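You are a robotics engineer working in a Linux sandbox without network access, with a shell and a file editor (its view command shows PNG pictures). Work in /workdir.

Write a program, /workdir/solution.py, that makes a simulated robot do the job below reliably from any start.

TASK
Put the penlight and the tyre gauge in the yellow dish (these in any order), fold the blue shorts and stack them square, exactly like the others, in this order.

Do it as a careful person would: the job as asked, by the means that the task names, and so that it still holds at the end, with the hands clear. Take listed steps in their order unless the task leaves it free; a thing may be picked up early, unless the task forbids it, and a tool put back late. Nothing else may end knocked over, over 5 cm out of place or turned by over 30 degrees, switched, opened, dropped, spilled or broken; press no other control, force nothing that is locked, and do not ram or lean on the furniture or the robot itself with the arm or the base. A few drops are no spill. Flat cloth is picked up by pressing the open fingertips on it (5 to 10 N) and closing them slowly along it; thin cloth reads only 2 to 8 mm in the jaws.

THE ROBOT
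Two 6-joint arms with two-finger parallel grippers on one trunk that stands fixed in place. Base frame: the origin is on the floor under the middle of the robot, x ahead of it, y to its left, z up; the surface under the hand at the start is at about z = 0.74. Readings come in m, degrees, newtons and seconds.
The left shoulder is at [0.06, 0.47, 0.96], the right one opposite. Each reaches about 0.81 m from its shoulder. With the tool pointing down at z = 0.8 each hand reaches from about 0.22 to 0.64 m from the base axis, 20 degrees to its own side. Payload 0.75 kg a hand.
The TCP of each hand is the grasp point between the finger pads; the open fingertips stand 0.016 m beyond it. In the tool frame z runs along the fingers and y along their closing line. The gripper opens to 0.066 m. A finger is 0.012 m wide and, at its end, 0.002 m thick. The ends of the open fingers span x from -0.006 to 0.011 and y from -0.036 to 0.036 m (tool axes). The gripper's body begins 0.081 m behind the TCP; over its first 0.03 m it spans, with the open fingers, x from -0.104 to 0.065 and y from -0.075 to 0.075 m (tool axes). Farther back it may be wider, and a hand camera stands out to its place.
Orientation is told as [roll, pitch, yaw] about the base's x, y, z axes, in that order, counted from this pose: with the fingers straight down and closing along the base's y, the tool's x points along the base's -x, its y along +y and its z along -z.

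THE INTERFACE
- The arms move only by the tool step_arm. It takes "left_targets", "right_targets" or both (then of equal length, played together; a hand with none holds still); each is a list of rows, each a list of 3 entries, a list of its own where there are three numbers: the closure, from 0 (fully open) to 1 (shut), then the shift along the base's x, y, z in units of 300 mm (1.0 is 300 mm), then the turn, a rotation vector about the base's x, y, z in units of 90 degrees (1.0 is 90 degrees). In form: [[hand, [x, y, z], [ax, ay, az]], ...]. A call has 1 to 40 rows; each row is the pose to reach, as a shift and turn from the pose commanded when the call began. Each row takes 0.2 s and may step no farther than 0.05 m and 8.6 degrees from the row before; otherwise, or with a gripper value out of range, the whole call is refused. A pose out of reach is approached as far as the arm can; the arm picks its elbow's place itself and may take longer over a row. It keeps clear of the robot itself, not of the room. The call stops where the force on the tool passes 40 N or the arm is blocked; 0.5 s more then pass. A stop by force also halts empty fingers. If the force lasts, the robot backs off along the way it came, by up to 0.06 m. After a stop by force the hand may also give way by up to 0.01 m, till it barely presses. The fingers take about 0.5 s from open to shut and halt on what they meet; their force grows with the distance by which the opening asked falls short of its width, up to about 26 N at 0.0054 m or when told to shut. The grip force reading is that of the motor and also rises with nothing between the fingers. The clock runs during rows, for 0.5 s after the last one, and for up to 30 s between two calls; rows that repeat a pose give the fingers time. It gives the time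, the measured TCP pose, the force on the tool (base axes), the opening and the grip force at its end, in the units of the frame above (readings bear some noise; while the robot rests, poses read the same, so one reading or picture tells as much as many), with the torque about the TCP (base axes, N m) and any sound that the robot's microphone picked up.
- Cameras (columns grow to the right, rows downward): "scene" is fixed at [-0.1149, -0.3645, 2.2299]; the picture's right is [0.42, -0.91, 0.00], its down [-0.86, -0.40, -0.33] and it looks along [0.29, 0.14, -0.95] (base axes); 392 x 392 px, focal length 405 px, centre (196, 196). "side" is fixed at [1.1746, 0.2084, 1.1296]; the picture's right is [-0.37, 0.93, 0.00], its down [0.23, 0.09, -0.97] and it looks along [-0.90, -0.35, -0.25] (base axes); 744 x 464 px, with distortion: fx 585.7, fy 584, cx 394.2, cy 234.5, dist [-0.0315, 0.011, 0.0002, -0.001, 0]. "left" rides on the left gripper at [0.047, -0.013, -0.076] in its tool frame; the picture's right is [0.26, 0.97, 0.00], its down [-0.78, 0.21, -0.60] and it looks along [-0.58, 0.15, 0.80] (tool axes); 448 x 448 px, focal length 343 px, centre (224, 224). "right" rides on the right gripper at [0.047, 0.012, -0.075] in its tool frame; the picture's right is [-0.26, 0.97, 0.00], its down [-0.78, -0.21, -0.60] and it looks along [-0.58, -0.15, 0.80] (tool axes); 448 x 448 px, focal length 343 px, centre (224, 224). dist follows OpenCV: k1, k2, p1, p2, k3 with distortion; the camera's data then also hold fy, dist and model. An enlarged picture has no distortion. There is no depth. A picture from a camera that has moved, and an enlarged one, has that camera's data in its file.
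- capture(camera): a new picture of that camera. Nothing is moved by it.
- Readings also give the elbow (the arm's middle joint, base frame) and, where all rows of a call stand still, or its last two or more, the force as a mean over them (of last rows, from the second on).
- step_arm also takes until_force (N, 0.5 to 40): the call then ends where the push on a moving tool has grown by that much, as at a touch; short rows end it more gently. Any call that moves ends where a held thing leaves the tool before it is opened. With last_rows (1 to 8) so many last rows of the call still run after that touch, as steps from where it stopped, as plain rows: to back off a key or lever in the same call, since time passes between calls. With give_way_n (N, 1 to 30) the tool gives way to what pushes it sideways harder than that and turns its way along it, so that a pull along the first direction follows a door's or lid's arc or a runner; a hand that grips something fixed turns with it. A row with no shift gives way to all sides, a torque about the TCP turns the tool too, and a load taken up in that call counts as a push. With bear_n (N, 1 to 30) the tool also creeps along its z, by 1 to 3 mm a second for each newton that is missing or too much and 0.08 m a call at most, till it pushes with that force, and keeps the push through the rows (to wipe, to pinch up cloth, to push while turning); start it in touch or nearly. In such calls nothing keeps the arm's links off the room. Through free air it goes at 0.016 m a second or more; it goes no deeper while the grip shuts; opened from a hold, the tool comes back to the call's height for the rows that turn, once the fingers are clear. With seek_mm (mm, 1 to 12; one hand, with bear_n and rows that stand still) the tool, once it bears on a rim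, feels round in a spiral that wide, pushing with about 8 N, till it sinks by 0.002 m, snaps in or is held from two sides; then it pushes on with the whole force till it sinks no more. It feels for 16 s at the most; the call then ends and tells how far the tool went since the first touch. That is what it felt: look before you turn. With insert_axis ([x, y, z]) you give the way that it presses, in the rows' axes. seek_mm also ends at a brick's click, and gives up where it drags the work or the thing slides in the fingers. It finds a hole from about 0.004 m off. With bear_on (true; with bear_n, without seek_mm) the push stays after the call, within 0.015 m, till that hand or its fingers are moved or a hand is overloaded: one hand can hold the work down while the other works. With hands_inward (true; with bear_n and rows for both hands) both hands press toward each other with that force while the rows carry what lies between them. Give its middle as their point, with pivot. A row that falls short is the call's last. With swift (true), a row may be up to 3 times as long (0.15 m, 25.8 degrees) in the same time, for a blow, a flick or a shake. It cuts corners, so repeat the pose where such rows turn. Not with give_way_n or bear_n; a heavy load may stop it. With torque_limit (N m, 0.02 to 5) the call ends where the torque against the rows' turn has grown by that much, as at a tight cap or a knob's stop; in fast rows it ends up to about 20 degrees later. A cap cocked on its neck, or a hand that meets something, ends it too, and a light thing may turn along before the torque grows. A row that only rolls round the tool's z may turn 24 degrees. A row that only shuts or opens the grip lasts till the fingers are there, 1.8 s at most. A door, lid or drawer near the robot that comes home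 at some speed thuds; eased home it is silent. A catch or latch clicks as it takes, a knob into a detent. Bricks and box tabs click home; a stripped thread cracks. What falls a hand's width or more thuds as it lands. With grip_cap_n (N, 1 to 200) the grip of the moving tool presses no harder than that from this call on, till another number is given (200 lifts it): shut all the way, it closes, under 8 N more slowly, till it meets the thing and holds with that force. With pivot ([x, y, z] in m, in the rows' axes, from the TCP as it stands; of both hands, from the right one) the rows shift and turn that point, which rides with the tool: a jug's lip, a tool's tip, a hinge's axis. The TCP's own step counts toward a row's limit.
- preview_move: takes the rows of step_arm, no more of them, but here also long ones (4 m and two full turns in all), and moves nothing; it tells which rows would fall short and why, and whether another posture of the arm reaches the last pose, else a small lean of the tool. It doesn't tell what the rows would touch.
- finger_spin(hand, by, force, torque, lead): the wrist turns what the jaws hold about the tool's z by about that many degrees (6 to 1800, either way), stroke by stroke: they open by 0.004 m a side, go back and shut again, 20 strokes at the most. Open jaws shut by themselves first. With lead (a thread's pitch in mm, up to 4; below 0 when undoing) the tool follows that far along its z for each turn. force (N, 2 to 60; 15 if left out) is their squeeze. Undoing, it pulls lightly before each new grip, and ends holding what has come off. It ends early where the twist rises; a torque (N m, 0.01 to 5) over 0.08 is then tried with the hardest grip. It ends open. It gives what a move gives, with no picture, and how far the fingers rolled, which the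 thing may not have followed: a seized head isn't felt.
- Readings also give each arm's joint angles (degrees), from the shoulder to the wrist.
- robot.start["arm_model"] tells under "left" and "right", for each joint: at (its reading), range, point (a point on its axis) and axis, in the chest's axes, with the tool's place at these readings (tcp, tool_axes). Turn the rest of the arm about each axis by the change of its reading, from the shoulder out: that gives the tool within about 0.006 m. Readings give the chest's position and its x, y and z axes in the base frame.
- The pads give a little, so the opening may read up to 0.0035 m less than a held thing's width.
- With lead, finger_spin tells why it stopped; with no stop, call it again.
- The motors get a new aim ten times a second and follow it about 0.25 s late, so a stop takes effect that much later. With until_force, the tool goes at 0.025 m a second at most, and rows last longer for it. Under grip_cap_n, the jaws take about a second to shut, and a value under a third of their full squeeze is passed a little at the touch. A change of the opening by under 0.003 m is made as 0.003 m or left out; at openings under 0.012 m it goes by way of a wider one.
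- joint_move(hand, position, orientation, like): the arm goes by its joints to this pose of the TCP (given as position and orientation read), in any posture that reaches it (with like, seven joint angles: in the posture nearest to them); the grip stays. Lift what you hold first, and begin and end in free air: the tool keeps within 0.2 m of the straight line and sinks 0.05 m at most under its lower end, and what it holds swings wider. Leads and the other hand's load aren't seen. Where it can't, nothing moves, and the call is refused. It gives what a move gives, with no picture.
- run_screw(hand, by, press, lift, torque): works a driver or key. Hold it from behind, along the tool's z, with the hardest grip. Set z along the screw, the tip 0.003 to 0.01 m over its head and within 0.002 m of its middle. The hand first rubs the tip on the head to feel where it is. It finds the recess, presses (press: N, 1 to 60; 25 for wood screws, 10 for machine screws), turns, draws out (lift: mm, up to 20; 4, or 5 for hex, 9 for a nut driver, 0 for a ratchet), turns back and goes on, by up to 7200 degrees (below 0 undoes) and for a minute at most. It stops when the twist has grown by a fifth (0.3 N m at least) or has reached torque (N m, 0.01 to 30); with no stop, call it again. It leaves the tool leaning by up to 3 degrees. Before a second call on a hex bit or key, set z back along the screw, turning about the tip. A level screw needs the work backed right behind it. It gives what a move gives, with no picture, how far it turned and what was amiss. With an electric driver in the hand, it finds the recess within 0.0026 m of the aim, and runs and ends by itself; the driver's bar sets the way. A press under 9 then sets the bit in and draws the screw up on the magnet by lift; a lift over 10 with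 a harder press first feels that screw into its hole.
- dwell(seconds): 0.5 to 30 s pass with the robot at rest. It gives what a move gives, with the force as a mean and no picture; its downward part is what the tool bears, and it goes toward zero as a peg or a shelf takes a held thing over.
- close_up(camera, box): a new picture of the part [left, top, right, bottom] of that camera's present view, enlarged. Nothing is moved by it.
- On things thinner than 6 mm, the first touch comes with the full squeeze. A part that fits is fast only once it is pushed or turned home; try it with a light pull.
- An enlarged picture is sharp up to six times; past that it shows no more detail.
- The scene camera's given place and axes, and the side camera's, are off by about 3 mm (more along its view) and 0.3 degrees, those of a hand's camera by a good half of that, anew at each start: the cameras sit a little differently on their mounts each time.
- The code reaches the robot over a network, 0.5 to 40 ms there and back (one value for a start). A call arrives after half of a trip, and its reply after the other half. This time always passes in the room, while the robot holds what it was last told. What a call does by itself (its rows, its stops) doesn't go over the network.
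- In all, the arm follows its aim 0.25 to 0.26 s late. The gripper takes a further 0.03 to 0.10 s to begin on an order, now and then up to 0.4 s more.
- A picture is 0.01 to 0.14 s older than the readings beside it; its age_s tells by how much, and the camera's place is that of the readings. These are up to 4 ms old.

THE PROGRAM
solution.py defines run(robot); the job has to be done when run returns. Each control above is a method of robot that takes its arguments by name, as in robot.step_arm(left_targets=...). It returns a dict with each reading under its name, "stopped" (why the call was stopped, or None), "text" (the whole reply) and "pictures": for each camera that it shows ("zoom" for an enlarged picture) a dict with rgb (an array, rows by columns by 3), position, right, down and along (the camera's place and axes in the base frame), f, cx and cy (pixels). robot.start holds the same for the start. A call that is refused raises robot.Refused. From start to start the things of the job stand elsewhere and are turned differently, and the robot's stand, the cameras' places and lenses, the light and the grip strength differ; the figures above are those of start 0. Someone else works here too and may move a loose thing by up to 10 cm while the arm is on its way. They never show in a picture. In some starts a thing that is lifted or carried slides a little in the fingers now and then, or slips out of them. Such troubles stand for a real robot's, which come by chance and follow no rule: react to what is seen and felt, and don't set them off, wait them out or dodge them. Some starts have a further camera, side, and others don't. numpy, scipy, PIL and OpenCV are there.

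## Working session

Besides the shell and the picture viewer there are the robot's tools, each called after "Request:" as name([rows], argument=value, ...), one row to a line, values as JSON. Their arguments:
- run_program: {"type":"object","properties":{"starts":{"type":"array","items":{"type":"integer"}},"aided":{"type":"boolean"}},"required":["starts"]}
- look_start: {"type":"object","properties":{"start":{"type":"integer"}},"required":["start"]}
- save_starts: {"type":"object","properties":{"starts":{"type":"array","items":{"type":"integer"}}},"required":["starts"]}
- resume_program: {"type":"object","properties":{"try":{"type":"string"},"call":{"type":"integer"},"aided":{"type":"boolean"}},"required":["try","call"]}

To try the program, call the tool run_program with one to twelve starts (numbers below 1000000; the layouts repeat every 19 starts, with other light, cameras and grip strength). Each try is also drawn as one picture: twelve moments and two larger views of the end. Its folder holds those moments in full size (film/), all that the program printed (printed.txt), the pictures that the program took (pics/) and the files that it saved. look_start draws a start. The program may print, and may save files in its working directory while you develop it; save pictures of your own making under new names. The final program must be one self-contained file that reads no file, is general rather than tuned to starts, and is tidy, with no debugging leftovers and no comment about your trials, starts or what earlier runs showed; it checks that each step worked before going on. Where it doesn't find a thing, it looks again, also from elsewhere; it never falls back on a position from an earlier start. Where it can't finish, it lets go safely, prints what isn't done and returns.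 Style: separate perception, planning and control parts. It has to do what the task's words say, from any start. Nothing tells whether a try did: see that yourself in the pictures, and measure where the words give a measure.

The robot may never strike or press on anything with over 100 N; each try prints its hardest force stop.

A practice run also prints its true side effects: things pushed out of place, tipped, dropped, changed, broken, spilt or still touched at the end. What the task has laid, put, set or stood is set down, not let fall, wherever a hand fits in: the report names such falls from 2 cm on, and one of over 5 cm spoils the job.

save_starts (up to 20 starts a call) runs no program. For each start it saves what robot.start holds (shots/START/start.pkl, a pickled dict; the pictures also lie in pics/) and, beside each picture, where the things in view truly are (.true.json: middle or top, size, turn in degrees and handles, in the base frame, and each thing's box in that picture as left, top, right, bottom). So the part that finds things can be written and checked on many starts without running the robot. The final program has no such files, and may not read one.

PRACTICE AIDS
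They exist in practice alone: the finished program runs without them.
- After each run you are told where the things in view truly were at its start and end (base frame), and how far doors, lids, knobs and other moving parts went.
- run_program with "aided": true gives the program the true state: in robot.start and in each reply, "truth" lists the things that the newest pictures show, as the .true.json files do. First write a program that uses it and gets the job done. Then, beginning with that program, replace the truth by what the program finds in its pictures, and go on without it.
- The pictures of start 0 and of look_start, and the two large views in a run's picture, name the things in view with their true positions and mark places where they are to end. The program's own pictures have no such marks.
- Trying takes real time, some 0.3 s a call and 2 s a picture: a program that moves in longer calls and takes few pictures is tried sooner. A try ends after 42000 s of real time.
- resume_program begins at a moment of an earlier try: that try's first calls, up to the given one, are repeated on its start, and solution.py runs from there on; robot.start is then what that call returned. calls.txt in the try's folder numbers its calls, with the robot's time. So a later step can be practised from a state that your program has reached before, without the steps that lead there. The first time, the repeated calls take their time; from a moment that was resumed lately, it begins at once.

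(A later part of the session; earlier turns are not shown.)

```bash
cd /workdir && cat src/a_plans.py
```

```text
# ----------------------------------------------------------------------------
# Planning: places for the rigid things
# ----------------------------------------------------------------------------

def touches(box, point, margin):
    return bool((np.abs(box.frame.local(point)) < np.array([box.length, box.width]) / 2 + margin).all())


def lies_in(thing, dish):
    ends = thing.frame.world([(-thing.length / 2, 0), (thing.length / 2, 0)])
    return all(touches(dish, end, -0.005) for end in ends)


def picking_hand(thing):
    return "right" if distance(thing.frame.origin, SHOULDER["right"]) < 0.595 else "left"


def relay_place(table, tray, neighbour):
    """A free place near the table's edge that both hands reach."""
    places = [np.array([max(table.near + x, 0.275), y]) for x in (0.09, 0.12) for y in np.arange(-0.1, 0.06, 0.02)]

    def cost(place):
        crowding = 0.3 * (touches(tray, place, 0.06) + touches(neighbour, place, 0.06))
        return max(distance(place, SHOULDER["left"]), distance(place, SHOULDER["right"]) + 0.02) + crowding

    return Frame(min(places, key=cost), 90.0)


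def raking(point):
    """The path that rakes a thing out from under the robot's platform."""
    return at(point - (0.03, 0), TABLE + 0.006), at((0.265, point[1]), TABLE + 0.006)


def way_past(tray, start, end):
    """Points on the straight way between two others, drawn towards the robot where the tray stands in it."""
    points = [(start + share * (end - start))[:2] for share in SHARES]
    for point in points:
        while touches(tray, point, 0.05) and point[0] > 0.25:
            point[0] -= 0.01
    return points


def tray_aside(table, tray):
    """The nearest place for the tray that leaves room for the shorts and keeps them in the left hand's reach."""
    rim = Frame(np.zeros(2), tray.frame.angle).world(along_outline(rectangle(tray.length, tray.width), 0.02))
    steps = np.stack(np.meshgrid(np.arange(0, 0.36, 0.01), np.arange(0, 0.36, 0.01)), -1).reshape(-1, 2)
    places = tray.frame.origin + steps
    x, y = np.moveaxis(places[:, None] + rim, -1, 0)
    in_the_way = np.maximum(0.29 - y, np.minimum(0.43 - y, table.front + 0.33 - x)).max(axis=1)
    off_table = y.max(axis=1) - (table.left - 0.01)
    too_far = np.linalg.norm(places - SHOULDER["left"][:2], axis=1) - 0.725
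    cost = np.linalg.norm(steps, axis=1) + np.clip([5 * in_the_way, 20 * off_table, 20 * too_far], 0, None).sum(axis=0)
    return Frame(places[np.argmin(cost)], tray.frame.angle)


def tray_hold(tray, goal):
    """The place on a wall, and the heading across it, by which the tray slides to a goal with the least turning."""
    holds = [((-tray.length / 2, y), 0.0) for y in np.arange(-0.07, 0.071, 0.02)]
    holds += [((x, tray.width / 2), 90.0) for x in np.arange(-0.1, 0.101, 0.02)]
    across = left_of(unit(tray.frame.local(goal.origin)))

    def cost(hold):
        reach = max(distance(frame.world(hold[0]), SHOULDER["left"]) for frame in (tray.frame, goal))
        return abs(across @ hold[0]) + 0.2 * max(reach - 0.58, 0) + 5 * max(reach - 0.66, 0)

    return min(holds, key=cost)


def place_in_dish(dish, neighbour):
    """Where a thing goes in the dish's frame: beside its neighbour, if that lies there."""
    side = np.sign(dish.frame.local(neighbour.frame.origin)[1]) if lies_in(neighbour, dish) else 1.0
    return np.array([0.0, -0.017 * side])


# ----------------------------------------------------------------------------
# Planning: the cloth's way
# ----------------------------------------------------------------------------

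FAR_REACH = 0.71
# How far to the left the shorts' centre line lies while they are spread out.
FOLDING_LINE = 0.085
# The line along which the shorts are trailed by their legs.
TRAIL = Frame(np.array([0.0, 0.02]), 0.0)
TRAIL_HALF_SPAN = 0.25


def leftmost_reach(x, reach=FAR_REACH):
    """How far to the left the right hand gets at this distance ahead."""
    return SHOULDER["right"][1] + np.sqrt(max(reach ** 2 - (x - SHOULDER["right"][0]) ** 2, 0))


def room_ahead(frame, half_span, reach):
    """How far ahead of a frame both hands get, side by side."""
    rooms = []
    for hand in HANDS:
        behind, aside = frame.local(SHOULDER[hand]) - (0, SIDE[hand] * half_span)
        rooms.append(behind + np.sqrt(max(reach ** 2 - aside ** 2, 0)))
    return min(rooms)


def reaching(hand, position, lean, twist=0.0):
    """A place for one hand, whose fingers lean the way the arm points."""
    return {hand: (position, bearing(hand, position) + twist, (lean, bearing(hand, position)))}


def two_handed(frame, half_span, stations, yaws, ground=TABLE):
    """Places for both hands, side by side, at stations (ahead, height) of a frame."""
    return [{hand: (at(frame.world((ahead, SIDE[hand] * half_span)), ground + height), yaws[hand] + frame.angle)
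             for hand in HANDS} for ahead, height in stations]


def touching_down(start):
    """Stations that brush the lower edge of the hanging shorts over the table, away from the robot, from this distance ahead."""
    start = max(start, 0.245)
    return [(start, LENGTH + 0.07), (start + 0.01, LENGTH - 0.01), (start + 0.12, LENGTH - 0.055)]


TRAIL_END = room_ahead(TRAIL, TRAIL_HALF_SPAN, FAR_REACH)


def drawing_out(table):
    """Stations that draw the shorts away from the robot, so that whatever hangs lowest trails."""
    return touching_down(table.front - 0.025) + [(0.59, 0.3), (TRAIL_END, 0.04)]


def drawing_in(table):
    """Stations that drag the waistband towards the robot till both hands reach it, and fold the legs back from the edge."""
    turn = max(0.365, table.near + 0.085)
    return [(0.7, 0.54), (0.675, 0.49), (0.55, 0.425), (turn + 0.005, 0.33), (turn, 0.19), (turn + 0.065, 0.055)]


def outward_lay(edge, waist):
    """Stations that lay the shorts out between two distances ahead; what does not fit in between is laid in a pleat."""
    return touching_down(edge) + [(max(edge + 0.255, 0.55), 0.3), (waist - 0.22, 0.21), (waist - 0.035, 0.055), (waist, 0.035)]


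def hem_pinch(corners, leg, axes):
    """Where the hand goes so that a finger is well inside the hem of the left leg (1), the right one (-1) or each (0)."""
    closing = axes[:, 1] * np.sign(axes[1, 1])
    hems = corners[:, 0] + np.array([1, -1]) * closing[0] * FULL_OPENING / 2
    aside = leg * (np.ptp(corners[:, 1]) - 0.042) / 2
    return at((max(hems.mean() + 0.018, hems.max() + 0.014), corners[:, 1].mean() + aside), TABLE + 0.004)


def cross_fold(widths):
    """How far from the waist the fold runs, and its slant, such that the legs' ends come out as wide as the pile's."""
    slant = np.clip(min((0.311 - width) / (2 * (along - 0.27)) for along, width in widths.items()), 0, 0.09)
    return 0.262 - 0.06 * slant, slant


def inward_lay(drop, start):
    """Stations that brush the long and then the short edge of hanging cloth over the ground, towards the robot."""
    touch = min(start - 0.115, 0.27)
    return [(start, drop + 0.07), (start - 0.015, drop + 0.015), (start - 0.09, drop - 0.03),
            (touch, 0.2), (touch - 0.085, 0.17), (0.04, 0.06), (0.0, 0.03)]


# An inward lay so short that little slides over the pile's far edge.
PILE_LAY = [(0.34, 0.33), (0.33, 0.265), (0.25, 0.245), (0.225, 0.195), (0.16, 0.168), (0.04, 0.06), (0.0, 0.03)]
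PILE_LIFT = [(0.04, 0.08), (0.14, 0.18), (0.19, 0.27), (0.19, 0.34)]
# Makes up for how the cloth settles as the fingers let it go.
LAYING_DRIFT = np.array([0.001, 0.008])


# ----------------------------------------------------------------------------
# Planning: the pile's way
# ----------------------------------------------------------------------------

# The pile slides like a body of this radius of gyration when it is pressed on top, and when it is pushed by a side.
DRAG_GYRATION, PUSH_GYRATION = 0.13, 0.11


def pile_offset(frame, goal):
    """How far the pile's outline is from where it should be."""
    return np.linalg.norm(frame.world(FOLDED) - goal.world(FOLDED), axis=1).max()


def lies_near(frame, goal, gap, turn):
    return distance(frame.world(PILE_MIDDLE), goal.world(PILE_MIDDLE)) < gap and abs(frame.angle - goal.angle) < turn


def pile_aside(table, pile, dish):
    """Where the pile leaves room for the shorts while they are spread out."""
    if pile.world(FOLDED)[:, 1].max() < FOLDING_LINE - 0.32:
        return pile
    behind_dish = dish.frame.origin[0] + dish.width / 2 + 0.035
    return Frame(np.array([max(pile.origin[0], behind_dish), max(FOLDING_LINE - 0.35, table.right + 0.30)]), 0.0)


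def stacking_place(table, dish):
    """Where both hands reach over the pile, clear of the dish."""
    best, outline = np.array([max(table.near - 0.015, 0.26), -0.025, 12.0]), along_outline(FOLDED, 0.015)
    changes = sorted(np.ndindex(16, 5, 3), key=lambda change: np.dot(change, (1, 0.8, 1)))
    places = [Frame(np.array([x, y]), angle) for x, y, angle in best + np.array(changes) * (0.01, 0.01, 4)]
    return next((place for place in places if not any(touches(dish, point, 0.015) for point in place.world(outline))), places[0])


def waiting_place(table, stacking, half_span):
    """Where the hands set the folded shorts down while the pile is fetched."""
    return Frame(np.array([max(table.near + 0.05, 0.265), stacking.origin[1] + 0.335 - half_span]), stacking.angle - 7)


def pile_motions(angle, holds, paths, dish, gyration):
    """While points of the pile follow paths: its last headings, how errors of heading grow, and how far it shoves the dish."""
    holds, paths = holds @ (1, 1j), paths @ (1, 1j)
    arms = holds - PILE_MIDDLE @ (1, 1j)
    angles, growth = [np.radians(angle) + np.zeros(len(holds))], 0.0
    for step in np.diff(paths).T:
        moment = step * np.conj(arms * np.exp(1j * angles[-1])) / (gyration ** 2 + np.abs(arms) ** 2)
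        angles.append(angles[-1] + moment.imag)
        growth = growth - moment.real
    angles = np.stack(angles, axis=1)
    rim = dish.frame.world(along_outline(rectangle(dish.length, dish.width), 0.05)) @ (1, 1j)
    local = (rim - paths[..., None]) * np.exp(-1j * angles[..., None]) + holds[:, None, None]
    overlap = np.minimum(local.real + 0.02, 0.175 - np.abs(local.imag + 0.15)).max(axis=-1)
    return np.degrees(angles[:, -1]), np.exp(growth), overlap


def plan_drag(frame, goal, dish):
    """The path for a fingertip on the pile that brings it closest to a goal, past the dish."""
    spots = [(x, y) for x in np.arange(0.035, 0.24, 0.025) for y in -np.arange(0.035, 0.26, 0.025) if x < 0.17 or y > -0.16]
    bends = [(0.5, 0.0)] + [(share, bulge) for share in (0.15, 0.5, 0.85) for bulge in (0.04, 0.08, 0.14)]
    holds = np.repeat(spots, len(bends), axis=0)
    shares, bulges = np.tile(bends, (len(spots), 1)).T[..., None]
    starts, ends = frame.world(holds), goal.world(holds)
    vias = starts + shares * (ends - starts) + bulges * (1, 0)
    paths = np.concatenate([np.linspace(starts, vias, 10, endpoint=False, axis=1), np.linspace(vias, ends, 11, axis=1)], axis=1)
    angles, growth, overlap = pile_motions(frame.angle, holds, paths, dish, DRAG_GYRATION)
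    shove = (overlap.max(axis=1) - overlap[:, [0, -1]].max(axis=1).clip(0, 0.02)).clip(0)
    reach = np.linalg.norm(paths - SHOULDER["right"][:2], axis=-1).max(axis=1)
    cost = np.abs(angles - goal.angle) + 2 * growth + 30 * bulges[:, 0] + 1500 * shove
    cost += 30 * (reach - 0.58).clip(0) + 3000 * (reach - FAR_REACH).clip(0)
    best = np.argmin(cost)
    return [starts[best], vias[best], ends[best]]


# The rectangle that the folded shorts have to fill, in the pile's frame.
STACK = Box(Frame(np.array([0.139, -0.154]), 0.0), 0.278, 0.314)


Push = namedtuple("Push", "hand side hold start way length")
# Places on the pile's sides, each with the heading that leads into the pile.
PUSH_SPOTS = ([(x, 0, -90) for x in np.arange(0.03, 0.24, 0.025)] + [(0, -y, 0) for y in np.arange(0.045, 0.23, 0.025)]
              + [(0.272, -y, 180) for y in (0.045, 0.095, 0.145)] + [(x, -0.29, 90) for x in (0.07, 0.1, 0.13, 0.16)])
PUSHES = np.array([(*spot, skew, length) for spot in PUSH_SPOTS for skew in (-15, 0, 15)
                   for length in (0.008, 0.018, 0.035, 0.06, 0.1, 0.15)])
PUSH_RUN_UP = 0.035
PUSH_HEIGHT = TABLE + 0.016


def wrist_reach(hand, points, headings):
    """How far from the shoulder the wrist has to be for pushes with the fingers pointing their way."""
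    offsets = (points - SHOULDER[hand][:2]) @ (1, 1j)
    leans = headings + wrapped(np.angle(offsets, deg=True) - headings).clip(-65, 65)
    return np.abs(offsets - 0.135 * np.exp(1j * np.radians(leans)))


def turned(points, angles):
    products = points @ (1, 1j) * np.exp(1j * np.radians(angles))
    return np.stack([products.real, products.imag], axis=-1)


def pile_misses(origins, angles, goal):
    """How badly poses of the pile miss a goal; what lies beyond it is hard to draw back."""
    offsets = origins + turned(PILE_MIDDLE, angles) - goal.world(PILE_MIDDLE)
    gaps = np.linalg.norm(offsets, axis=-1)
    return gaps + 3 * (gaps - 0.015).clip(0, 0.04) + offsets[..., 0].clip(0) + 0.002 * np.abs(angles - goal.angle)


def first_push(frame, goal, dish, barred, depth=8, breadth=80):
    """Searches for a series of pushes that takes the pile to a goal past the dish, and gives the first one's number or -1."""
    origins, angles, costs, firsts = frame.origin[None], np.array([frame.angle]), np.zeros(1), None
    ranking = [(pile_misses(*frame, goal) - 0.003, -1)]
    for _ in range(depth):
        states, moves = (grid.ravel() for grid in np.indices((len(angles), len(PUSHES))))
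        holds, (sides, skews, lengths) = PUSHES[moves, :2], PUSHES[moves, 2:].T
        headings = angles[states] + sides + skews
        starts, ways = origins[states] + turned(holds, angles[states]), direction(headings).T
        run_ups, ends = starts - PUSH_RUN_UP * ways, starts + lengths[:, None] * ways
        reach = np.min([np.maximum(wrist_reach(hand, run_ups, headings), wrist_reach(hand, ends, headings)) for hand in HANDS], axis=0)
        angles, _, overlap = pile_motions(angles[states], holds, np.linspace(starts, ends, 5, axis=1), dish, PUSH_GYRATION)
        origins, firsts = ends - turned(holds, angles), moves if firsts is None else firsts[states]
        misses = pile_misses(origins, angles, goal)
        costs = costs[states] + 0.003 + 0.03 * misses + 0.00005 * np.abs(skews) + 0.3 * (reach - 0.57).clip(0)
        costs += 3 * (overlap[:, 1:].max(axis=1) + 0.12 * lengths - overlap[:, 0].clip(0.016)).clip(0)
        blocked = (np.abs(dish.frame.local(run_ups)) < np.array([dish.length, dish.width]) / 2 + 0.025).all(axis=1)
        blocked |= (reach > 0.585) | (run_ups[:, 0] - 0.03 * ways[:, 0] < PLATFORM_EDGE + 0.06)
        blocked |= origins[:, 0] < min(frame.origin[0], 0.26) - 0.02
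        costs += 10 * (blocked | np.isin(firsts, barred))
        order = np.argsort(costs + misses)
        ranking.append(((costs + misses)[order[0]], firsts[order[0]]))
        cells = np.rint(np.column_stack([origins[order] / 0.035, angles[order] / 10])) @ (1, 1e3, 1e6)
        kept = order[np.sort(np.unique(cells, return_index=True)[1])[:breadth]]
        origins, angles, costs, firsts = origins[kept], angles[kept], costs[kept], firsts[kept]
    return min(ranking)[1]


def plan_push(frame, goal, dish):
    """The next push towards a goal that a hand can make, or None if there is none or no need of one."""
    if lies_near(frame, goal, 0.02, 11):
        return None
    barred = []
    for _ in range(25):
        barred.append(first_push(frame, goal, dish, barred))
        if barred[-1] < 0:
            break
        x, y, side, skew, length = PUSHES[barred[-1]]
        start, way = frame.world((x, y)), direction(frame.angle + side + skew)
        path = [at(start + step * way, PUSH_HEIGHT) for step in (-PUSH_RUN_UP, length)]
        costs = {hand: path_options(hand, path, way)[1].min(initial=np.inf) for hand in HANDS}
        hand = min(costs, key=costs.get)
        if np.isfinite(costs[hand]):
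            return Push(hand, side, np.array([x, y]), start, way, length)
    return None
```

```bash
cd /workdir && cat src/c_control.py
```

```text
# ----------------------------------------------------------------------------
# Control
# ----------------------------------------------------------------------------

ROW_STEP, ROW_TURN = 0.048, 8.0
SHUT = 1.0
EMPTY = 0.0006
PARKING = {hand: Goal(SHOULDER[hand] + (0.05, 0.26 * SIDE[hand], 0.04), tool_axes(45.0 * SIDE[hand])) for hand in HANDS}


def closure_for(opening):
    return float(np.clip(1 - opening / FULL_OPENING, 0, 1))


def stiffness(hand, point):
    """Newtons for each metre that the hand is told to go beyond what it touches."""
    return np.interp(distance(point, SHOULDER[hand]), [0.35, 0.5, 0.7], [1800, 1200, 550])


class Arms:
    """Moves the arms through absolute poses and keeps track of what they were told."""

    def __init__(self, robot):
        self.robot = robot
        self.readings = robot.start if "left_position" in robot.start else robot.dwell(seconds=0.5)
        self.aim = {hand: Goal(self.position(hand), self.axes(hand), closure_for(self.opening(hand))) for hand in HANDS}
        self.parked_error = {}

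    def position(self, hand):
        return np.array(self.readings[hand + "_position"])

    def axes(self, hand):
        return Rotation.from_euler("xyz", self.readings[hand + "_orientation"], degrees=True).as_matrix() @ DOWN

    def force(self, hand):
        return np.array(self.readings[hand + "_contact_force"])

    def torque(self, hand):
        return np.array(self.readings[hand + "_wrist_torque"])

    def opening(self, hand):
        return self.readings[hand + "_opening"]

    def grip_force(self, hand):
        return self.readings[hand + "_grip_force"]

    def error(self, hand):
        return self.position(hand) - self.aim[hand].position

    def move(self, *waypoints, step=ROW_STEP, hold=0, **options):
        """Goes through waypoints, each a Goal per hand. Tells whether the last was reached."""
        hands = [hand for hand in HANDS if any(hand in waypoint for waypoint in waypoints)]
        rows = [{hand: self.aim[hand] for hand in hands}]
        for waypoint in waypoints:
            rows += self._rows_between(rows[-1], waypoint, step)
        rows = rows[1:] + rows[-1:] * hold
        return all(self._play(rows[first:first + 40], options) for first in range(0, len(rows), 40))

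    @staticmethod
    def _rows_between(start, waypoint, step):
        end = {hand: Goal(*(old if new is None else new for old, new in zip(goal, waypoint.get(hand, Goal()))))
               for hand, goal in start.items()}
        count = int(np.ceil(max(max(np.linalg.norm(end[hand].position - goal.position) / step,
                                    angle_between(end[hand].axes, goal.axes) / ROW_TURN, 1) for hand, goal in start.items())))
        return [{hand: blend(goal, end[hand], share)._replace(closure=goal.closure + share * (end[hand].closure - goal.closure))
                 for hand, goal in start.items()} for share in np.arange(1, count + 1) / count]

    def _play(self, rows, options):
        targets = {}
        for hand in rows[0]:
            origin = self.aim[hand]
            targets[hand + "_targets"] = [
                [float(np.clip(row[hand].closure, 0, 1)), ((row[hand].position - origin.position) / 0.3).tolist(),
                 (Rotation.from_matrix(row[hand].axes @ origin.axes.T).as_rotvec() / (np.pi / 2)).tolist()]
                for row in rows]
        self.readings = self.robot.step_arm(**targets, **options)
        shortfall = re.search(r"\(row (\d+):[^)]*short by ([\d.]+) m", self.readings["text"])
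        reached = not self.readings["stopped"] and "out of reach" not in self.readings["text"]
        for hand, goal in rows[-1].items():
            if reached:
                self.aim[hand] = goal
            elif shortfall and not self.readings["stopped"] and float(shortfall[2]) < 0.012:
                self.aim[hand] = rows[int(shortfall[1]) - 1][hand]
            else:
                self.aim[hand] = Goal(self.position(hand), self.axes(hand), goal.closure)
        return reached

    def orient(self, positions, options):
        """Picks orientations for some hands that keep them clear of each other and of a hand that holds still."""
        still = {hand: self.aim[hand] for hand in HANDS if hand not in options}
        return choose_orientations({**positions, **{hand: aim.position for hand, aim in still.items()}},
                                   {**options, **{hand: (aim.axes[None], np.zeros(1)) for hand, aim in still.items()}})

    def carry(self, *places, **options):
        """Goes through places, each a (position, yaw[, lean]) per hand, leaning the tool as the reach demands."""
        waypoints = []
        for place in places:
            before = waypoints[-1] if waypoints else self.aim
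            positions = {hand: np.array(wish[0], float) for hand, wish in place.items()}
            axes = self.orient(positions, {
                hand: carry_options(hand, positions[hand], *wish[1:], before=before[hand]) for hand, wish in place.items()})
            waypoints.append({hand: Goal(positions[hand], axes[hand]) for hand in place})
        return self.move(*waypoints, **options)

    def travel(self, goals):
        """Takes hands to poses by way of free air."""
        if all(distance(self.aim[hand].position, goal.position) < 0.07
               and angle_between(self.aim[hand].axes, goal.axes) < 60 for hand, goal in goals.items()):
            return self.move(goals)
        return self.move(*free_ways(self.aim, goals))

    def shift(self, offsets, closure=None, **options):
        return self.move({hand: Goal(self.aim[hand].position + offset, None, closure)
                          for hand, offset in offsets.items()}, **options)

    def settle(self, positions, tolerance=0.004):
        """Brings the hands to positions as they are read, against the joints' friction."""
        for _ in range(3):
            offsets = {hand: position - self.position(hand) for hand, position in positions.items()}
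            if max(map(np.linalg.norm, offsets.values())) < tolerance or not self.shift(offsets):
                break

    def set_closure(self, hands, *closures, **options):
        return self.move(*({hand: Goal(closure=closure) for hand in hands} for closure in closures), **options)

    def withdraw(self, hands, height=0.07):
        """Draws the hands back along their fingers."""
        return self.shift({hand: -height * self.aim[hand].axes[:, 2] + 0.02 * UP for hand in hands})

    def is_parked(self, hand):
        return distance(self.aim[hand].position, PARKING[hand].position) < 0.06

    def park(self, hands=HANDS):
        """Swings hands out of the scene camera's view of the table, unless they are shut on something."""
        goals = {hand: PARKING[hand] for hand in hands if self.aim[hand].closure < 0.95 and not self.is_parked(hand)}
        if goals and self.travel(goals):
            for hand in goals:
                self._allow_for_creep(hand)

    def _allow_for_creep(self, hand):
        """Bearing on something shifts the robot's own aim, which shows as a changed error at the parking place."""
        creep = self.error(hand) - self.parked_error.setdefault(hand, self.error(hand))
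        if np.linalg.norm(creep) > 0.01:
            self.aim[hand] = self.aim[hand]._replace(position=self.aim[hand].position + creep)


Pinch = namedtuple("Pinch", "point line opening freedom flips", defaults=((0.0, 180.0),))


class Hands:
    """Takes hold of things and of cloth, and lets them go."""

    PRESS = 11.0
    GRIP = 28.0

    def __init__(self, arms):
        self.arms = arms
        self.missed = set()

    def hover(self, pinches, later_turn=0.0, height=0.04, setback=0.0):
        """Brings the fingers over the points, closing along the lines."""
        arms = self.arms
        axes = arms.orient({hand: pinch.point + FINGERTIP * UP for hand, pinch in pinches.items()}, {
            hand: pinch_options(hand, pinch.point, pinch.line, pinch.freedom, later_turn, flips=pinch.flips)
            for hand, pinch in pinches.items()})
        goals = {}
        for hand, pinch in pinches.items():
            position = pinch.point + height * UP + axes[hand] @ (setback, 0, -FINGERTIP)
            goals[hand] = Goal(position, axes[hand], closure_for(pinch.opening))
        return arms.travel(goals)

    def fingertips(self, hand):
        return self.arms.position(hand) + FINGERTIP * self.arms.axes(hand)[:, 2]

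    def holds(self):
        return {hand: self.fingertips(hand) for hand in HANDS}

    def tool_place(self, hand, point):
        """Where the tool stands when its fingertips are at a point."""
        return point - FINGERTIP * self.arms.axes(hand)[:, 2]

    def reaches(self, hand, point):
        """Whether the hand can press on a point without turning."""
        return posture(hand, self.tool_place(hand, point) - 0.02 * UP, self.arms.aim[hand].axes).slack > 1

    def lower(self, hand, point, clear=0.035):
        """Takes the fingertips to a point from straight above, or until they touch; tells how far above it they end."""
        arms, place = self.arms, self.tool_place(hand, point)
        arms.settle({hand: place + clear * UP}, 0.003)
        arms.shift({hand: place - arms.position(hand) + 0.005 * UP}, step=0.012)
        for _ in range(8):
            offset = place - arms.position(hand)
            if offset[2] > -0.002 or arms.force(hand)[2] > 6 or not arms.shift({hand: np.clip(offset, -0.006, 0.006)}):
                break
        for bearable in (6, 9, 9, 9):
            if arms.force(hand)[2] > bearable:
                arms.shift({hand: 0.003 * UP})
        return arms.position(hand)[2] - place[2]

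    def shut(self, hands):
        """Shuts the fingers, and once more from a little wider where the grip stays weak."""
        arms = self.arms
        for again in range(3):
            if again:
                arms.move({hand: Goal(closure=closure_for(arms.opening(hand) + 0.004)) for hand in hands})
            if not arms.set_closure(hands, SHUT, grip_cap_n=self.GRIP):
                arms.set_closure(hands, SHUT)
            hands = [hand for hand in hands if arms.opening(hand) > EMPTY and arms.grip_force(hand) < 15]
            if not hands:
                break

    def let_go(self, hand, margin=0.008):
        """Opens just enough to free a thing and rises off it."""
        self.arms.set_closure([hand], closure_for(self.arms.opening(hand) + margin))
        self.arms.withdraw([hand])

    def press(self, points, force=PRESS, level=False):
        """Presses the fingertips on the cloth; if asked, so that both of them bear."""
        arms = self.arms
        aim = {hand: self.tool_place(hand, point) - arms.error(hand) * [0.7, 0.7, 0] - 0.7 * force / stiffness(hand, point) * UP
               for hand, point in points.items()}
        arms.move({hand: Goal(at(aim[hand], arms.aim[hand].position[2])) for hand in aim},
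                  {hand: Goal(aim[hand] + 0.018 * UP) for hand in aim}, {hand: Goal(aim[hand]) for hand in aim}, step=0.02)
        self._bear(points, force)
        if level:
            for angle in (4.0, 2.0, 1.0):
                self._roll_level(points, angle)
            self._bear(points, force)

    def _bear(self, points, force):
        arms = self.arms
        for _ in range(5):
            lacks = {hand: force - arms.force(hand)[2] for hand, point in points.items()
                     if arms.force(hand)[2] < force - 1.5 and self.fingertips(hand)[2] > point[2] - 0.018}
            gaps = {hand: max(self.fingertips(hand)[2] - points[hand][2], 0) * (lack > force - 3) for hand, lack in lacks.items()}
            if not lacks or not arms.shift({hand: -min(gaps[hand] + (lack + 1) / stiffness(hand, points[hand]), 0.015) * UP
                                            for hand, lack in lacks.items()}):
                break

    def _roll_level(self, points, angle):
        """Lifts the fingers, rolls them the way the wrist's torque shows, and presses again."""
        arms, goals, lifts = self.arms, {}, {}
        for hand, point in points.items():
            aim = arms.aim[hand]
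            torque = arms.torque(hand) - FINGERTIP * np.cross(arms.axes(hand)[:, 2], arms.force(hand))
            position = aim.position + 0.6 * at(point - self.fingertips(hand), 0)
            rolled = rolled_about_tips(position, aim.axes, angle * np.sign(torque @ hinge_of(aim.axes)))
            slack = min(posture(hand, rolled[0] + rise * UP, rolled[1]).slack for rise in (-0.01, 0.07))
            goals[hand] = Goal(*rolled) if slack > 0.5 else Goal(aim.position, aim.axes)
            lifts[hand] = (max(arms.error(hand)[2], 0) + 0.03) * UP
        raised = {hand: goal._replace(position=goal.position + lifts[hand]) for hand, goal in goals.items()}
        arms.move({hand: Goal(arms.aim[hand].position + lifts[hand]) for hand in goals}, raised, raised, goals, step=0.025)

    def pinch(self, points, least=EMPTY, deeper=None, lift=0.025, force=PRESS, level=True, tug=False):
        """Gathers cloth under the hovering fingers and lifts it; tells whether each hand holds at least this thickness.

        With a step for each hand that leads deeper into the cloth, a thin hold is put back and tried again there.
        """
        arms, points, thin = self.arms, dict(points), list(points)
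        closures = {hand: arms.aim[hand].closure for hand in points}
        for again in range(4 if deeper else 1):
            if again:
                self.put_back({hand: points[hand] for hand in thin}, closures)
                points.update({hand: points[hand] + at(deeper[hand], 0) / again for hand in thin})
            self.press({hand: points[hand] for hand in thin}, force + again, level and not again)
            self.shut(thin)
            arms.move({hand: Goal(arms.position(hand) + lift * UP) for hand in thin}, step=0.02)
            if tug and all(arms.opening(hand) > least for hand in points):
                self.tug()
            thin = [hand for hand in points if not least < arms.opening(hand) < 0.025]
            if not thin:
                break
        return not thin

    def snatch(self, hand, point):
        """Pinches any thickness of cloth; only a hand that has missed before levels its fingertips for it."""
        caught = self.pinch({hand: point}, level=hand in self.missed)
        if not caught:
            self.missed.add(hand)
        return caught

    def tug(self):
        """Pulls the hands apart for a moment, which draws out layers that are barely caught."""
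        before = {hand: Goal(self.arms.aim[hand].position) for hand in HANDS}
        self.stretch(self.span() + 0.04, 10.0)
        self.arms.move(before)
        self.tighten(HANDS)

    def put_back(self, points, closures):
        """Sets pinched cloth down where it was, and smooths it by opening the fingers on it."""
        self.press(points, 6.0)
        self.arms.move({hand: Goal(closure=closures[hand]) for hand in points})
        self.arms.move({hand: Goal(self.tool_place(hand, point) + 0.05 * UP) for hand, point in points.items()})

    def approach(self, hand, path, height, way=None):
        """Brings the shut fingers over the start of a path, in a posture that can follow it."""
        axes = self.arms.orient({hand: path[0] + FINGERTIP * UP}, {hand: path_options(hand, path, way)})[hand]
        self.arms.travel({hand: Goal(path[0] + height * UP - FINGERTIP * axes[:, 2], axes, 0.9)})

    def drag(self, hand, path, force=6.0):
        """Presses the fingers on something flat and takes it along a path."""
        arms = self.arms
        self.approach(hand, path, 0.045)
        self.press({hand: path[0]}, force + 3)
        lead = arms.aim[hand].position - at(self.fingertips(hand) - path[0], 0) - path[0]
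        arms.move(*({hand: Goal(point + lead)} for point in path[1:]), step=0.025, bear_n=force)
        arms.shift({hand: at(path[-1] - self.fingertips(hand), 0)}, bear_n=force)
        arms.withdraw([hand], 0.09)

    def push(self, hand, start, end, tips_first=True):
        """Moves the fingertips just above the table from one point to another, and tells where they got."""
        arms, way = self.arms, at(unit((end - start)[:2]), 0)
        self.approach(hand, [start, end], 0.08, way[:2] if tips_first else None)
        self.lower(hand, start, 0.06)
        arms.shift({hand: at(end - self.fingertips(hand) - 0.004 * way, 0)}, step=0.02)
        for _ in range(3):
            offset = end - self.fingertips(hand)
            if offset @ way < 0.002 or not arms.shift({hand: at(offset, max(offset[2], -0.004))}):
                break
        reached = self.fingertips(hand)
        arms.shift({hand: -0.035 * way + 0.01 * UP})
        arms.withdraw([hand], 0.09)
        return reached

    def slide(self, hand, offset, turn):
        """Moves what is gripped over the table, leaning along the fingers' faces as the reach demands."""
        arms = self.arms
        point, line = self.fingertips(hand) + offset, heading(arms.aim[hand].axes[:, 1]) + turn
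        axes, cost = pinch_options(hand, point, line, 0, tilt=tilt_of(arms.aim[hand].axes))
        cost = cost + 1000 * (axes[:, :, 1] @ arms.aim[hand].axes[:, 1] < 0)
        axes = arms.orient({hand: point}, {hand: (axes, cost)})[hand]
        arms.move({hand: Goal(point - FINGERTIP * axes[:, 2] - arms.error(hand), axes)}, step=0.025)

    def holds_cloth(self, hand):
        return self.arms.aim[hand].closure > 0.94 and EMPTY < self.arms.opening(hand) < 0.025

    def both_hold(self):
        return all(map(self.holds_cloth, HANDS))

    def holds_thing(self, hand):
        return 0.012 < self.arms.opening(hand) < 0.036

    def tighten(self, hands):
        weak = [hand for hand in hands if self.holds_cloth(hand) and self.arms.grip_force(hand) < 15]
        if weak:
            self.arms.set_closure(weak, 0.95, SHUT)

    def span(self):
        return float(np.linalg.norm(self.arms.position("left") - self.arms.position("right")))

    def stretch(self, longest, pull=7.5):
        """Moves the hands apart until the cloth is taut, and gives the span."""
        arms = self.arms
        while self.span() < longest:
            apart = unit(arms.position("left") - arms.position("right"))
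            if (arms.force("right") - arms.force("left")) @ apart / 2 > pull:
                arms.shift({hand: -0.004 * SIDE[hand] * apart for hand in HANDS})
                break
            if not arms.shift({hand: 0.012 * SIDE[hand] * apart for hand in HANDS}):
                break
        return self.span()

    def lay(self, places):
        """Takes what hangs from both hands to a first place, lets it settle and lays it through the others."""
        for _ in range(3):
            laid = self.arms.carry(places[0], hold=4) and self.arms.carry(*places[1:], step=0.035)
            if not self.both_hold():
                raise Setback("the shorts slip out of the fingers")
            if laid:
                return
        raise Setback("the arms do not get through the laying")

    def release(self, hands, opening=0.045):
        self.arms.set_closure(hands, closure_for(opening))
        self.arms.withdraw(hands, 0.06)

    def leave_lying(self):
        """Lowers the hands that are shut to the table, and takes both hands away."""
        arms = self.arms
        shut = [hand for hand in HANDS if arms.aim[hand].closure > 0.94]
        if shut:
            arms.shift({hand: min(TABLE + 0.02 - self.fingertips(hand)[2], 0) * UP for hand in shut}, step=0.03)
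            self.release(shut)
        arms.park()
```

```bash
cd /workdir && cat src/a_geometry.py
```

```text
"""Puts the penlight and the tyre gauge in the dish, then folds the shorts onto their pile."""
import itertools
import re
from collections import namedtuple

import cv2
import numpy as np
from scipy import ndimage, optimize
from scipy.spatial.transform import Rotation

# ----------------------------------------------------------------------------
# Geometry
# ----------------------------------------------------------------------------

TABLE = 0.74
HANDS = ("left", "right")
SIDE = {"left": 1.0, "right": -1.0}
OTHER = {"left": "right", "right": "left"}
SHOULDER = {"left": np.array([0.06, 0.47, 0.96]), "right": np.array([0.06, -0.47, 0.96])}
UPPER_ARM, FOREARM, WRIST = 0.306, 0.300, 0.200
FINGERTIP = 0.016
FULL_OPENING = 0.066
DOWN = np.diag([-1.0, 1.0, -1.0])
UP = np.array([0.0, 0.0, 1.0])

# Folded shorts, from the corner where both folds meet; the waistband lies ahead and the legs' ends to the right.
FOLDED = np.array([(0, 0), (0.272, 0), (0.272, -0.19), (0.198, -0.21), (0.198, -0.30), (0.04, -0.285), (0, -0.267)])
PILE_MIDDLE = np.array([0.14, -0.142])
PILE_TOP = TABLE + 0.032
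LENGTH = 0.455
# Shorts halved lengthwise, from the waist end of the fold.
HALVED = np.array([(0, 0), (0.465, 0), (0.47, 0.275), (0.36, 0.28), (0.16, 0.245), (0.05, 0.19), (0, 0.185)])


class Setback(Exception):
    """A step could not be done as planned."""


def unit(vector):
    vector = np.asarray(vector, float)
    return vector / max(np.linalg.norm(vector), 1e-9)


def heading(vector):
    return float(np.degrees(np.arctan2(vector[1], vector[0])))


def direction(angle):
    return np.array([np.cos(np.radians(angle)), np.sin(np.radians(angle))])


def left_of(vector):
    return np.array([-vector[1], vector[0]])


def wrapped(angle, period=360.0):
    return (angle + period / 2) % period - period / 2


def distance(a, b):
    return float(np.linalg.norm(np.asarray(a)[:2] - np.asarray(b)[:2]))


def at(point, z):
    return np.array([point[0], point[1], z], float)


def bearing(hand, point):
    """Direction in which the arm points when it reaches for this point."""
    return heading(np.asarray(point)[:2] - SHOULDER[hand][:2])


class Frame(namedtuple("Frame", "origin angle")):
    """A place and heading on the table; local points are (ahead, to the left)."""

    def world(self, points):
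        ahead = direction(self.angle)
        return np.asarray(self.origin) + np.asarray(points, float) @ np.array([ahead, left_of(ahead)])

    def local(self, points):
        ahead = direction(self.angle)
        return (np.asarray(points, float)[..., :2] - self.origin) @ np.array([ahead, left_of(ahead)]).T


Box = namedtuple("Box", "frame length width")


def frame_between(points):
    """The frame midway between a left and a right point, headed across the line that joins them."""
    left, right = (points[hand][:2] for hand in HANDS)
    return Frame((left + right) / 2, heading(left - right) - 90)


def along_outline(corners, spacing=0.006):
    """Points at even spacing round a polygon."""
    return np.vstack([np.linspace(a, b, max(int(distance(a, b) / spacing), 1), endpoint=False)
                      for a, b in zip(corners, np.roll(corners, -1, axis=0))])


def rectangle(length, width):
    return np.array([(-1, -1), (1, -1), (1, 1), (-1, 1)]) * (length / 2, width / 2)


def tool_axes(yaw, tilt=0.0, towards=0.0):
    """Tool turned by yaw, whose fingers then lean by tilt towards a heading. Takes arrays."""
    yaw, tilt, towards = np.radians(np.broadcast_arrays(yaw, tilt, towards))
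    zero = np.zeros_like(yaw, float)
    lean = Rotation.from_rotvec(np.stack([tilt * np.sin(towards), -tilt * np.cos(towards), zero], -1))
    turn = Rotation.from_rotvec(np.stack([zero, zero, yaw], -1))
    return (lean * turn).as_matrix() @ DOWN


def yaw_of(axes):
    """The tool's turn about the vertical, apart from its lean."""
    _, _, z, w = Rotation.from_matrix(axes @ DOWN).as_quat()
    return wrapped(2 * np.degrees(np.arctan2(z, w)))


def tilt_of(axes):
    """How far the tool leans about its closing line."""
    return -np.degrees(np.arcsin(axes[2, 0]))


def hinge_of(axes):
    """The level direction across the closing line."""
    hinge = np.cross(axes[..., 1], UP)
    return hinge / np.linalg.norm(hinge, axis=-1, keepdims=True)


def rolled_about_tips(position, axes, angle):
    """The tool's pose after one fingertip has been raised and the other lowered."""
    rolled = Rotation.from_rotvec(np.radians(angle) * hinge_of(axes)).as_matrix() @ axes
    return position + FINGERTIP * (axes - rolled)[..., 2], rolled


def angle_between(axes, other):
    trace = np.sum(axes * other, axis=(-1, -2))
    return np.degrees(np.arccos(np.clip((trace - 1) / 2, -1, 1)))


# ----------------------------------------------------------------------------
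# Planning: poses that the arms can take
# ----------------------------------------------------------------------------

Goal = namedtuple("Goal", "position axes closure", defaults=(None, None, None))
Posture = namedtuple("Posture", "slack roll elbow wrist")

# Balls (x, y, z, radius in the tool frame) that enclose a gripper.
GRIPPER_BALLS = np.array([
    [0, 0, -0.01, 0.030], [0, 0, -0.05, 0.040], [0, 0.05, -0.095, 0.035], [0, -0.05, -0.095, 0.035],
    [0.04, 0, -0.095, 0.030], [-0.08, 0, -0.11, 0.040], [0, 0, -0.14, 0.050], [0, 0, -0.20, 0.050]])
BODY_CORNERS = np.array([(x, y, -0.081) for x, y in ((-0.104, 0.03), (-0.104, -0.03), (0.065, 0), (0, 0.075), (0, -0.075))])
PLATFORM_EDGE = 0.185


def posture(hand, position, axes):
    """The arm's elbow and wrist at a tool pose, and how many degrees are left to its nearest limit."""
    wrist = np.asarray(position) - WRIST * axes[..., 2]
    offset = wrist - SHOULDER[hand]
    out, up = np.hypot(offset[..., 0], offset[..., 1]), offset[..., 2]
    stretch = np.hypot(out, up)
    cosine = (UPPER_ARM ** 2 + stretch ** 2 - FOREARM ** 2) / (2 * UPPER_ARM * stretch)
    upper = np.arctan2(out, up) - np.arccos(np.clip(cosine, -1, 1))
    fore = np.arctan2(out - UPPER_ARM * np.sin(upper), up - UPPER_ARM * np.cos(upper))
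    radial = offset * [1, 1, 0] / out[..., None]
    across = np.cross(UP, radial)
    along = radial * np.sin(fore)[..., None] + UP * np.cos(fore)[..., None]
    local = np.stack([np.cross(across, along), across, along], -2) @ axes
    bend = np.degrees(np.arccos(np.clip(local[..., 2, 2], -1, 1)))
    twist = np.degrees(np.arctan2(local[..., 1, 2], local[..., 0, 2]))
    roll = np.degrees(np.arctan2(local[..., 2, 1], -local[..., 2, 0]))
    shoulder = np.degrees(upper) - 11.3
    slack = np.min([(0.603 - stretch) / 0.002, 70 - shoulder, 175 - np.degrees(fore) + shoulder,
                    126 - bend, bend - 12, 110 - np.abs(twist), 168 - np.abs(roll)], axis=0)
    elbow = SHOULDER[hand] + UPPER_ARM * (radial * np.sin(upper)[..., None] + UP * np.cos(upper)[..., None])
    return Posture(slack, roll, elbow, wrist)


def arm_balls(hand, position, axes):
    _, _, elbow, wrist = posture(hand, position, axes)
    centres = [position + axes @ ball[:3] for ball in GRIPPER_BALLS]
    centres += [wrist + share * (elbow - wrist) for share in (0.2, 0.4, 0.6, 0.8)]
    return np.stack(centres, -2), np.append(GRIPPER_BALLS[:, 3], [0.045] * 4)


def clearance(left_position, left_axes, right_position, right_axes):
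    """Free space between the arms, for each left orientation (rows) and each right one (columns)."""
    left, radii = arm_balls("left", left_position, left_axes)
    right, _ = arm_balls("right", right_position, right_axes)
    gaps = np.linalg.norm(left[:, None, :, None] - right[None, :, None, :], axis=-1)
    return (gaps - radii[:, None] - radii).min(axis=(2, 3))


SHARES = (0.2, 0.4, 0.6, 0.8)
LEANS = np.array([(0, 0)] + [(tilt, towards) for tilt in range(5, 120, 5) for towards in range(0, 360, 15)], float)


def blend(start, end, share):
    """The pose a share of the way between two others."""
    turn = Rotation.from_matrix(end.axes @ start.axes.T).as_rotvec()
    return Goal(start.position + share * (end.position - start.position),
                Rotation.from_rotvec(share * turn).as_matrix() @ start.axes)


def carry_options(hand, position, yaw, lean=(0.0, 0.0), before=None):
    """Orientations that reach a position in free air, with their costs."""
    turns = np.repeat([0.0, -15, 15, -35, 35], len(LEANS))
    leans = np.tile(LEANS, (5, 1))
    axes = tool_axes(yaw + turns, leans[:, 0], leans[:, 1])
    wanted = tool_axes(yaw, *lean)
    cost = angle_between(axes, wanted) + 0.5 * np.abs(turns)
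    slack = posture(hand, position, axes).slack
    cost += 2.0 * np.clip(7 - slack, 0, None)
    if before is not None:
        cost += 0.25 * angle_between(axes, before.axes)
        on_the_way = [posture(hand, *blend(before, Goal(position, axes), share)[:2]).slack for share in SHARES]
        cost += 1.5 * np.clip(4 - np.min(on_the_way, axis=0), 0, 20)
    usable = (slack > 1) & (lowest_body_height(position, axes) > TABLE + 0.012)
    return axes[usable], cost[usable]


def body_corners(position, axes):
    """Corners of the gripper's body where it begins, behind the fingers."""
    return np.asarray(position)[..., None, :] + BODY_CORNERS @ np.swapaxes(axes, -1, -2)


def lowest_body_height(position, axes):
    return body_corners(position, axes)[..., 2].min(axis=-1)


def pinch_options(hand, point, line, freedom, later_turn=0.0, tilt=0.0, flips=(0.0, 180.0)):
    """Orientations with level fingertips on a point, closing within freedom of a line if they can, with their costs."""
    turns, flips, tilts = (grid.ravel() for grid in np.meshgrid(
        np.arange(-freedom - 20, freedom + 21, 5.0), flips, np.arange(-48, 49, 4.0)))
    yaws = line - 90 + turns + flips
    axes = tool_axes(yaws, tilts, yaws)
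    tcp = np.asarray(point) - FINGERTIP * axes[..., 2]
    slack = np.min([posture(hand, tcp + rise * UP, axes).slack for rise in (-0.035, 0.07)], axis=0)
    cost = np.abs(turns) + 0.5 * np.abs(tilts - tilt) + 0.05 * np.abs(wrapped(yaws - bearing(hand, point)))
    rolled = [posture(hand, *rolled_about_tips(tcp - 0.02 * UP, axes, angle)).slack for angle in (-6, 6)]
    cost += 1.5 * np.clip(8 - slack, 0, None) + np.clip(2 - np.min(rolled, axis=0), 0, None)
    room = body_corners(tcp, axes)[..., 0].min(axis=-1) - PLATFORM_EDGE
    cost += 600 * np.clip(0.008 - room, 0, None) + 100 * (room < 0) + 80 * (np.abs(turns) > freedom)
    usable = (slack > 1) & (lowest_body_height(tcp, axes) > point[2] + 0.012)
    usable &= np.abs(posture(hand, tcp, axes).roll - later_turn) < 165
    return axes[usable], cost[usable]


def path_options(hand, points, way=None):
    """Orientations in which the fingertips can follow a path, with their costs; to push, they point the way."""
    leans = LEANS[LEANS[:, 0] <= 55]
    axes = tool_axes(np.mean([bearing(hand, point) for point in points]), leans[:, 0], leans[:, 1])
    tools = [point - FINGERTIP * axes[..., 2] for point in points]
    slack = np.min([posture(hand, tool + rise * UP, axes).slack for tool in tools for rise in (-0.02, 0.06)], axis=0)
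    room = np.min([body_corners(tool, axes)[..., 0].min(axis=-1) for tool in tools], axis=0) - PLATFORM_EDGE
    body = body_corners(tools[0], axes) - points[0]
    usable = (slack > 1) & (room > 0) & (body[..., 2].min(axis=-1) > 0.012)
    cost = leans[:, 0]
    if way is not None:
        lead = np.degrees(np.arctan2(axes[:, :2, 2] @ way, -axes[:, 2, 2]))
        usable &= (lead > 12) & (body[..., 2].min(axis=-1) > 0.03) & ((body[..., :2] @ way < 0) | (body[..., 2] > 0.075)).all(axis=-1)
        cost = 0.2 * cost + np.clip(30 - lead, 0, None)
    return axes[usable], (cost + 3 * np.clip(8 - slack, 0, None))[usable]


def choose_orientations(positions, options, gap=0.02):
    """The cheapest orientation for each hand, such that the arms keep apart."""
    for hand, (axes, _) in options.items():
        if not len(axes):
            raise Setback(f"the {hand} hand does not reach {np.round(positions[hand], 2)}")
    for stride in (1, 4, 16):
        best = {hand: np.argsort(cost)[:60 * stride:stride] for hand, (_, cost) in options.items()}
        left, right = (options[hand][0][best[hand]] for hand in HANDS)
        free = clearance(positions["left"], left, positions["right"], right)
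        cost = options["left"][1][best["left"]][:, None] + options["right"][1][best["right"]]
        cost = cost + 400 * np.clip(2 * gap - free, 0, None) + np.where(free > gap, 0, np.inf)
        if np.isfinite(cost.min()):
            row, column = np.unravel_index(np.argmin(cost), cost.shape)
            return {"left": left[row], "right": right[column]}
    raise Setback("the hands would meet")


def arc(hand, start, end, bulge=0.0):
    """Points on the way between two others, round the shoulder."""
    radii, bearings = ([measure(point) for point in (start, end)] for measure in (
        lambda point: distance(point, SHOULDER[hand]), lambda point: bearing(hand, point)))
    return [SHOULDER[hand][:2] + (np.interp(share, (0, 1), radii) + bulge * np.sin(np.pi * share))
            * direction(np.interp(share, (0, 1), bearings)) for share in SHARES]


def poses_along(hand, start, goal, points, height):
    """Poses that lead from one pose to another by way of points, at a height at least."""
    ends = (start, goal)
    bearings = [bearing(hand, pose.position) for pose in ends]
    rolls = [posture(hand, pose.position, pose.axes).roll for pose in ends]
    turn = wrapped(yaw_of(goal.axes) - yaw_of(start.axes))
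    turn += 360 * np.round((bearings[1] - bearings[0] - rolls[1] + rolls[0] - turn) / 360)
    poses = []
    for share, point in zip(SHARES, points):
        position = at(point, max(height, np.interp(share, (0, 1), [pose.position[2] for pose in ends])))
        fingers = (1 - share) * start.axes[:, 2] + share * goal.axes[:, 2]
        lean = (np.degrees(np.arctan2(np.linalg.norm(fingers[:2]), -fingers[2])), heading(fingers))
        axes, cost = carry_options(hand, position, yaw_of(start.axes) + share * turn, lean)
        if not len(axes):
            raise Setback(f"the {hand} hand finds no way to {np.round(goal.position, 2)}")
        poses.append(Goal(position, axes[np.argmin(cost)], goal.closure))
    return poses + [goal._replace(position=at(goal.position, max(goal.position[2], height - 0.05))), goal]


def free_ways(starts, goals):
    """Poses for each hand that has a goal, on a way that keeps clear of the other hand."""
    choices = []
    for height, bulge in ((0.16, 0.0), (0.17, -0.08), (0.10, 0.03), (0.08, 0.08)):
        ways = {hand: poses_along(hand, starts[hand], goal, arc(hand, starts[hand].position, goal.position, bulge),
                                  TABLE + height) for hand, goal in goals.items()}
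        waypoints = [dict(zip(ways, poses)) for poses in zip(*ways.values())]
        pairs = [[{**starts, **waypoint}[hand] for hand in HANDS] for waypoint in waypoints]
        choices.append((min(clearance(left.position, left.axes[None], right.position, right.axes[None]).item()
                            for left, right in pairs), waypoints))
        if choices[-1][0] > 0.02:
            break
    return max(choices, key=lambda choice: choice[0])[1]
```

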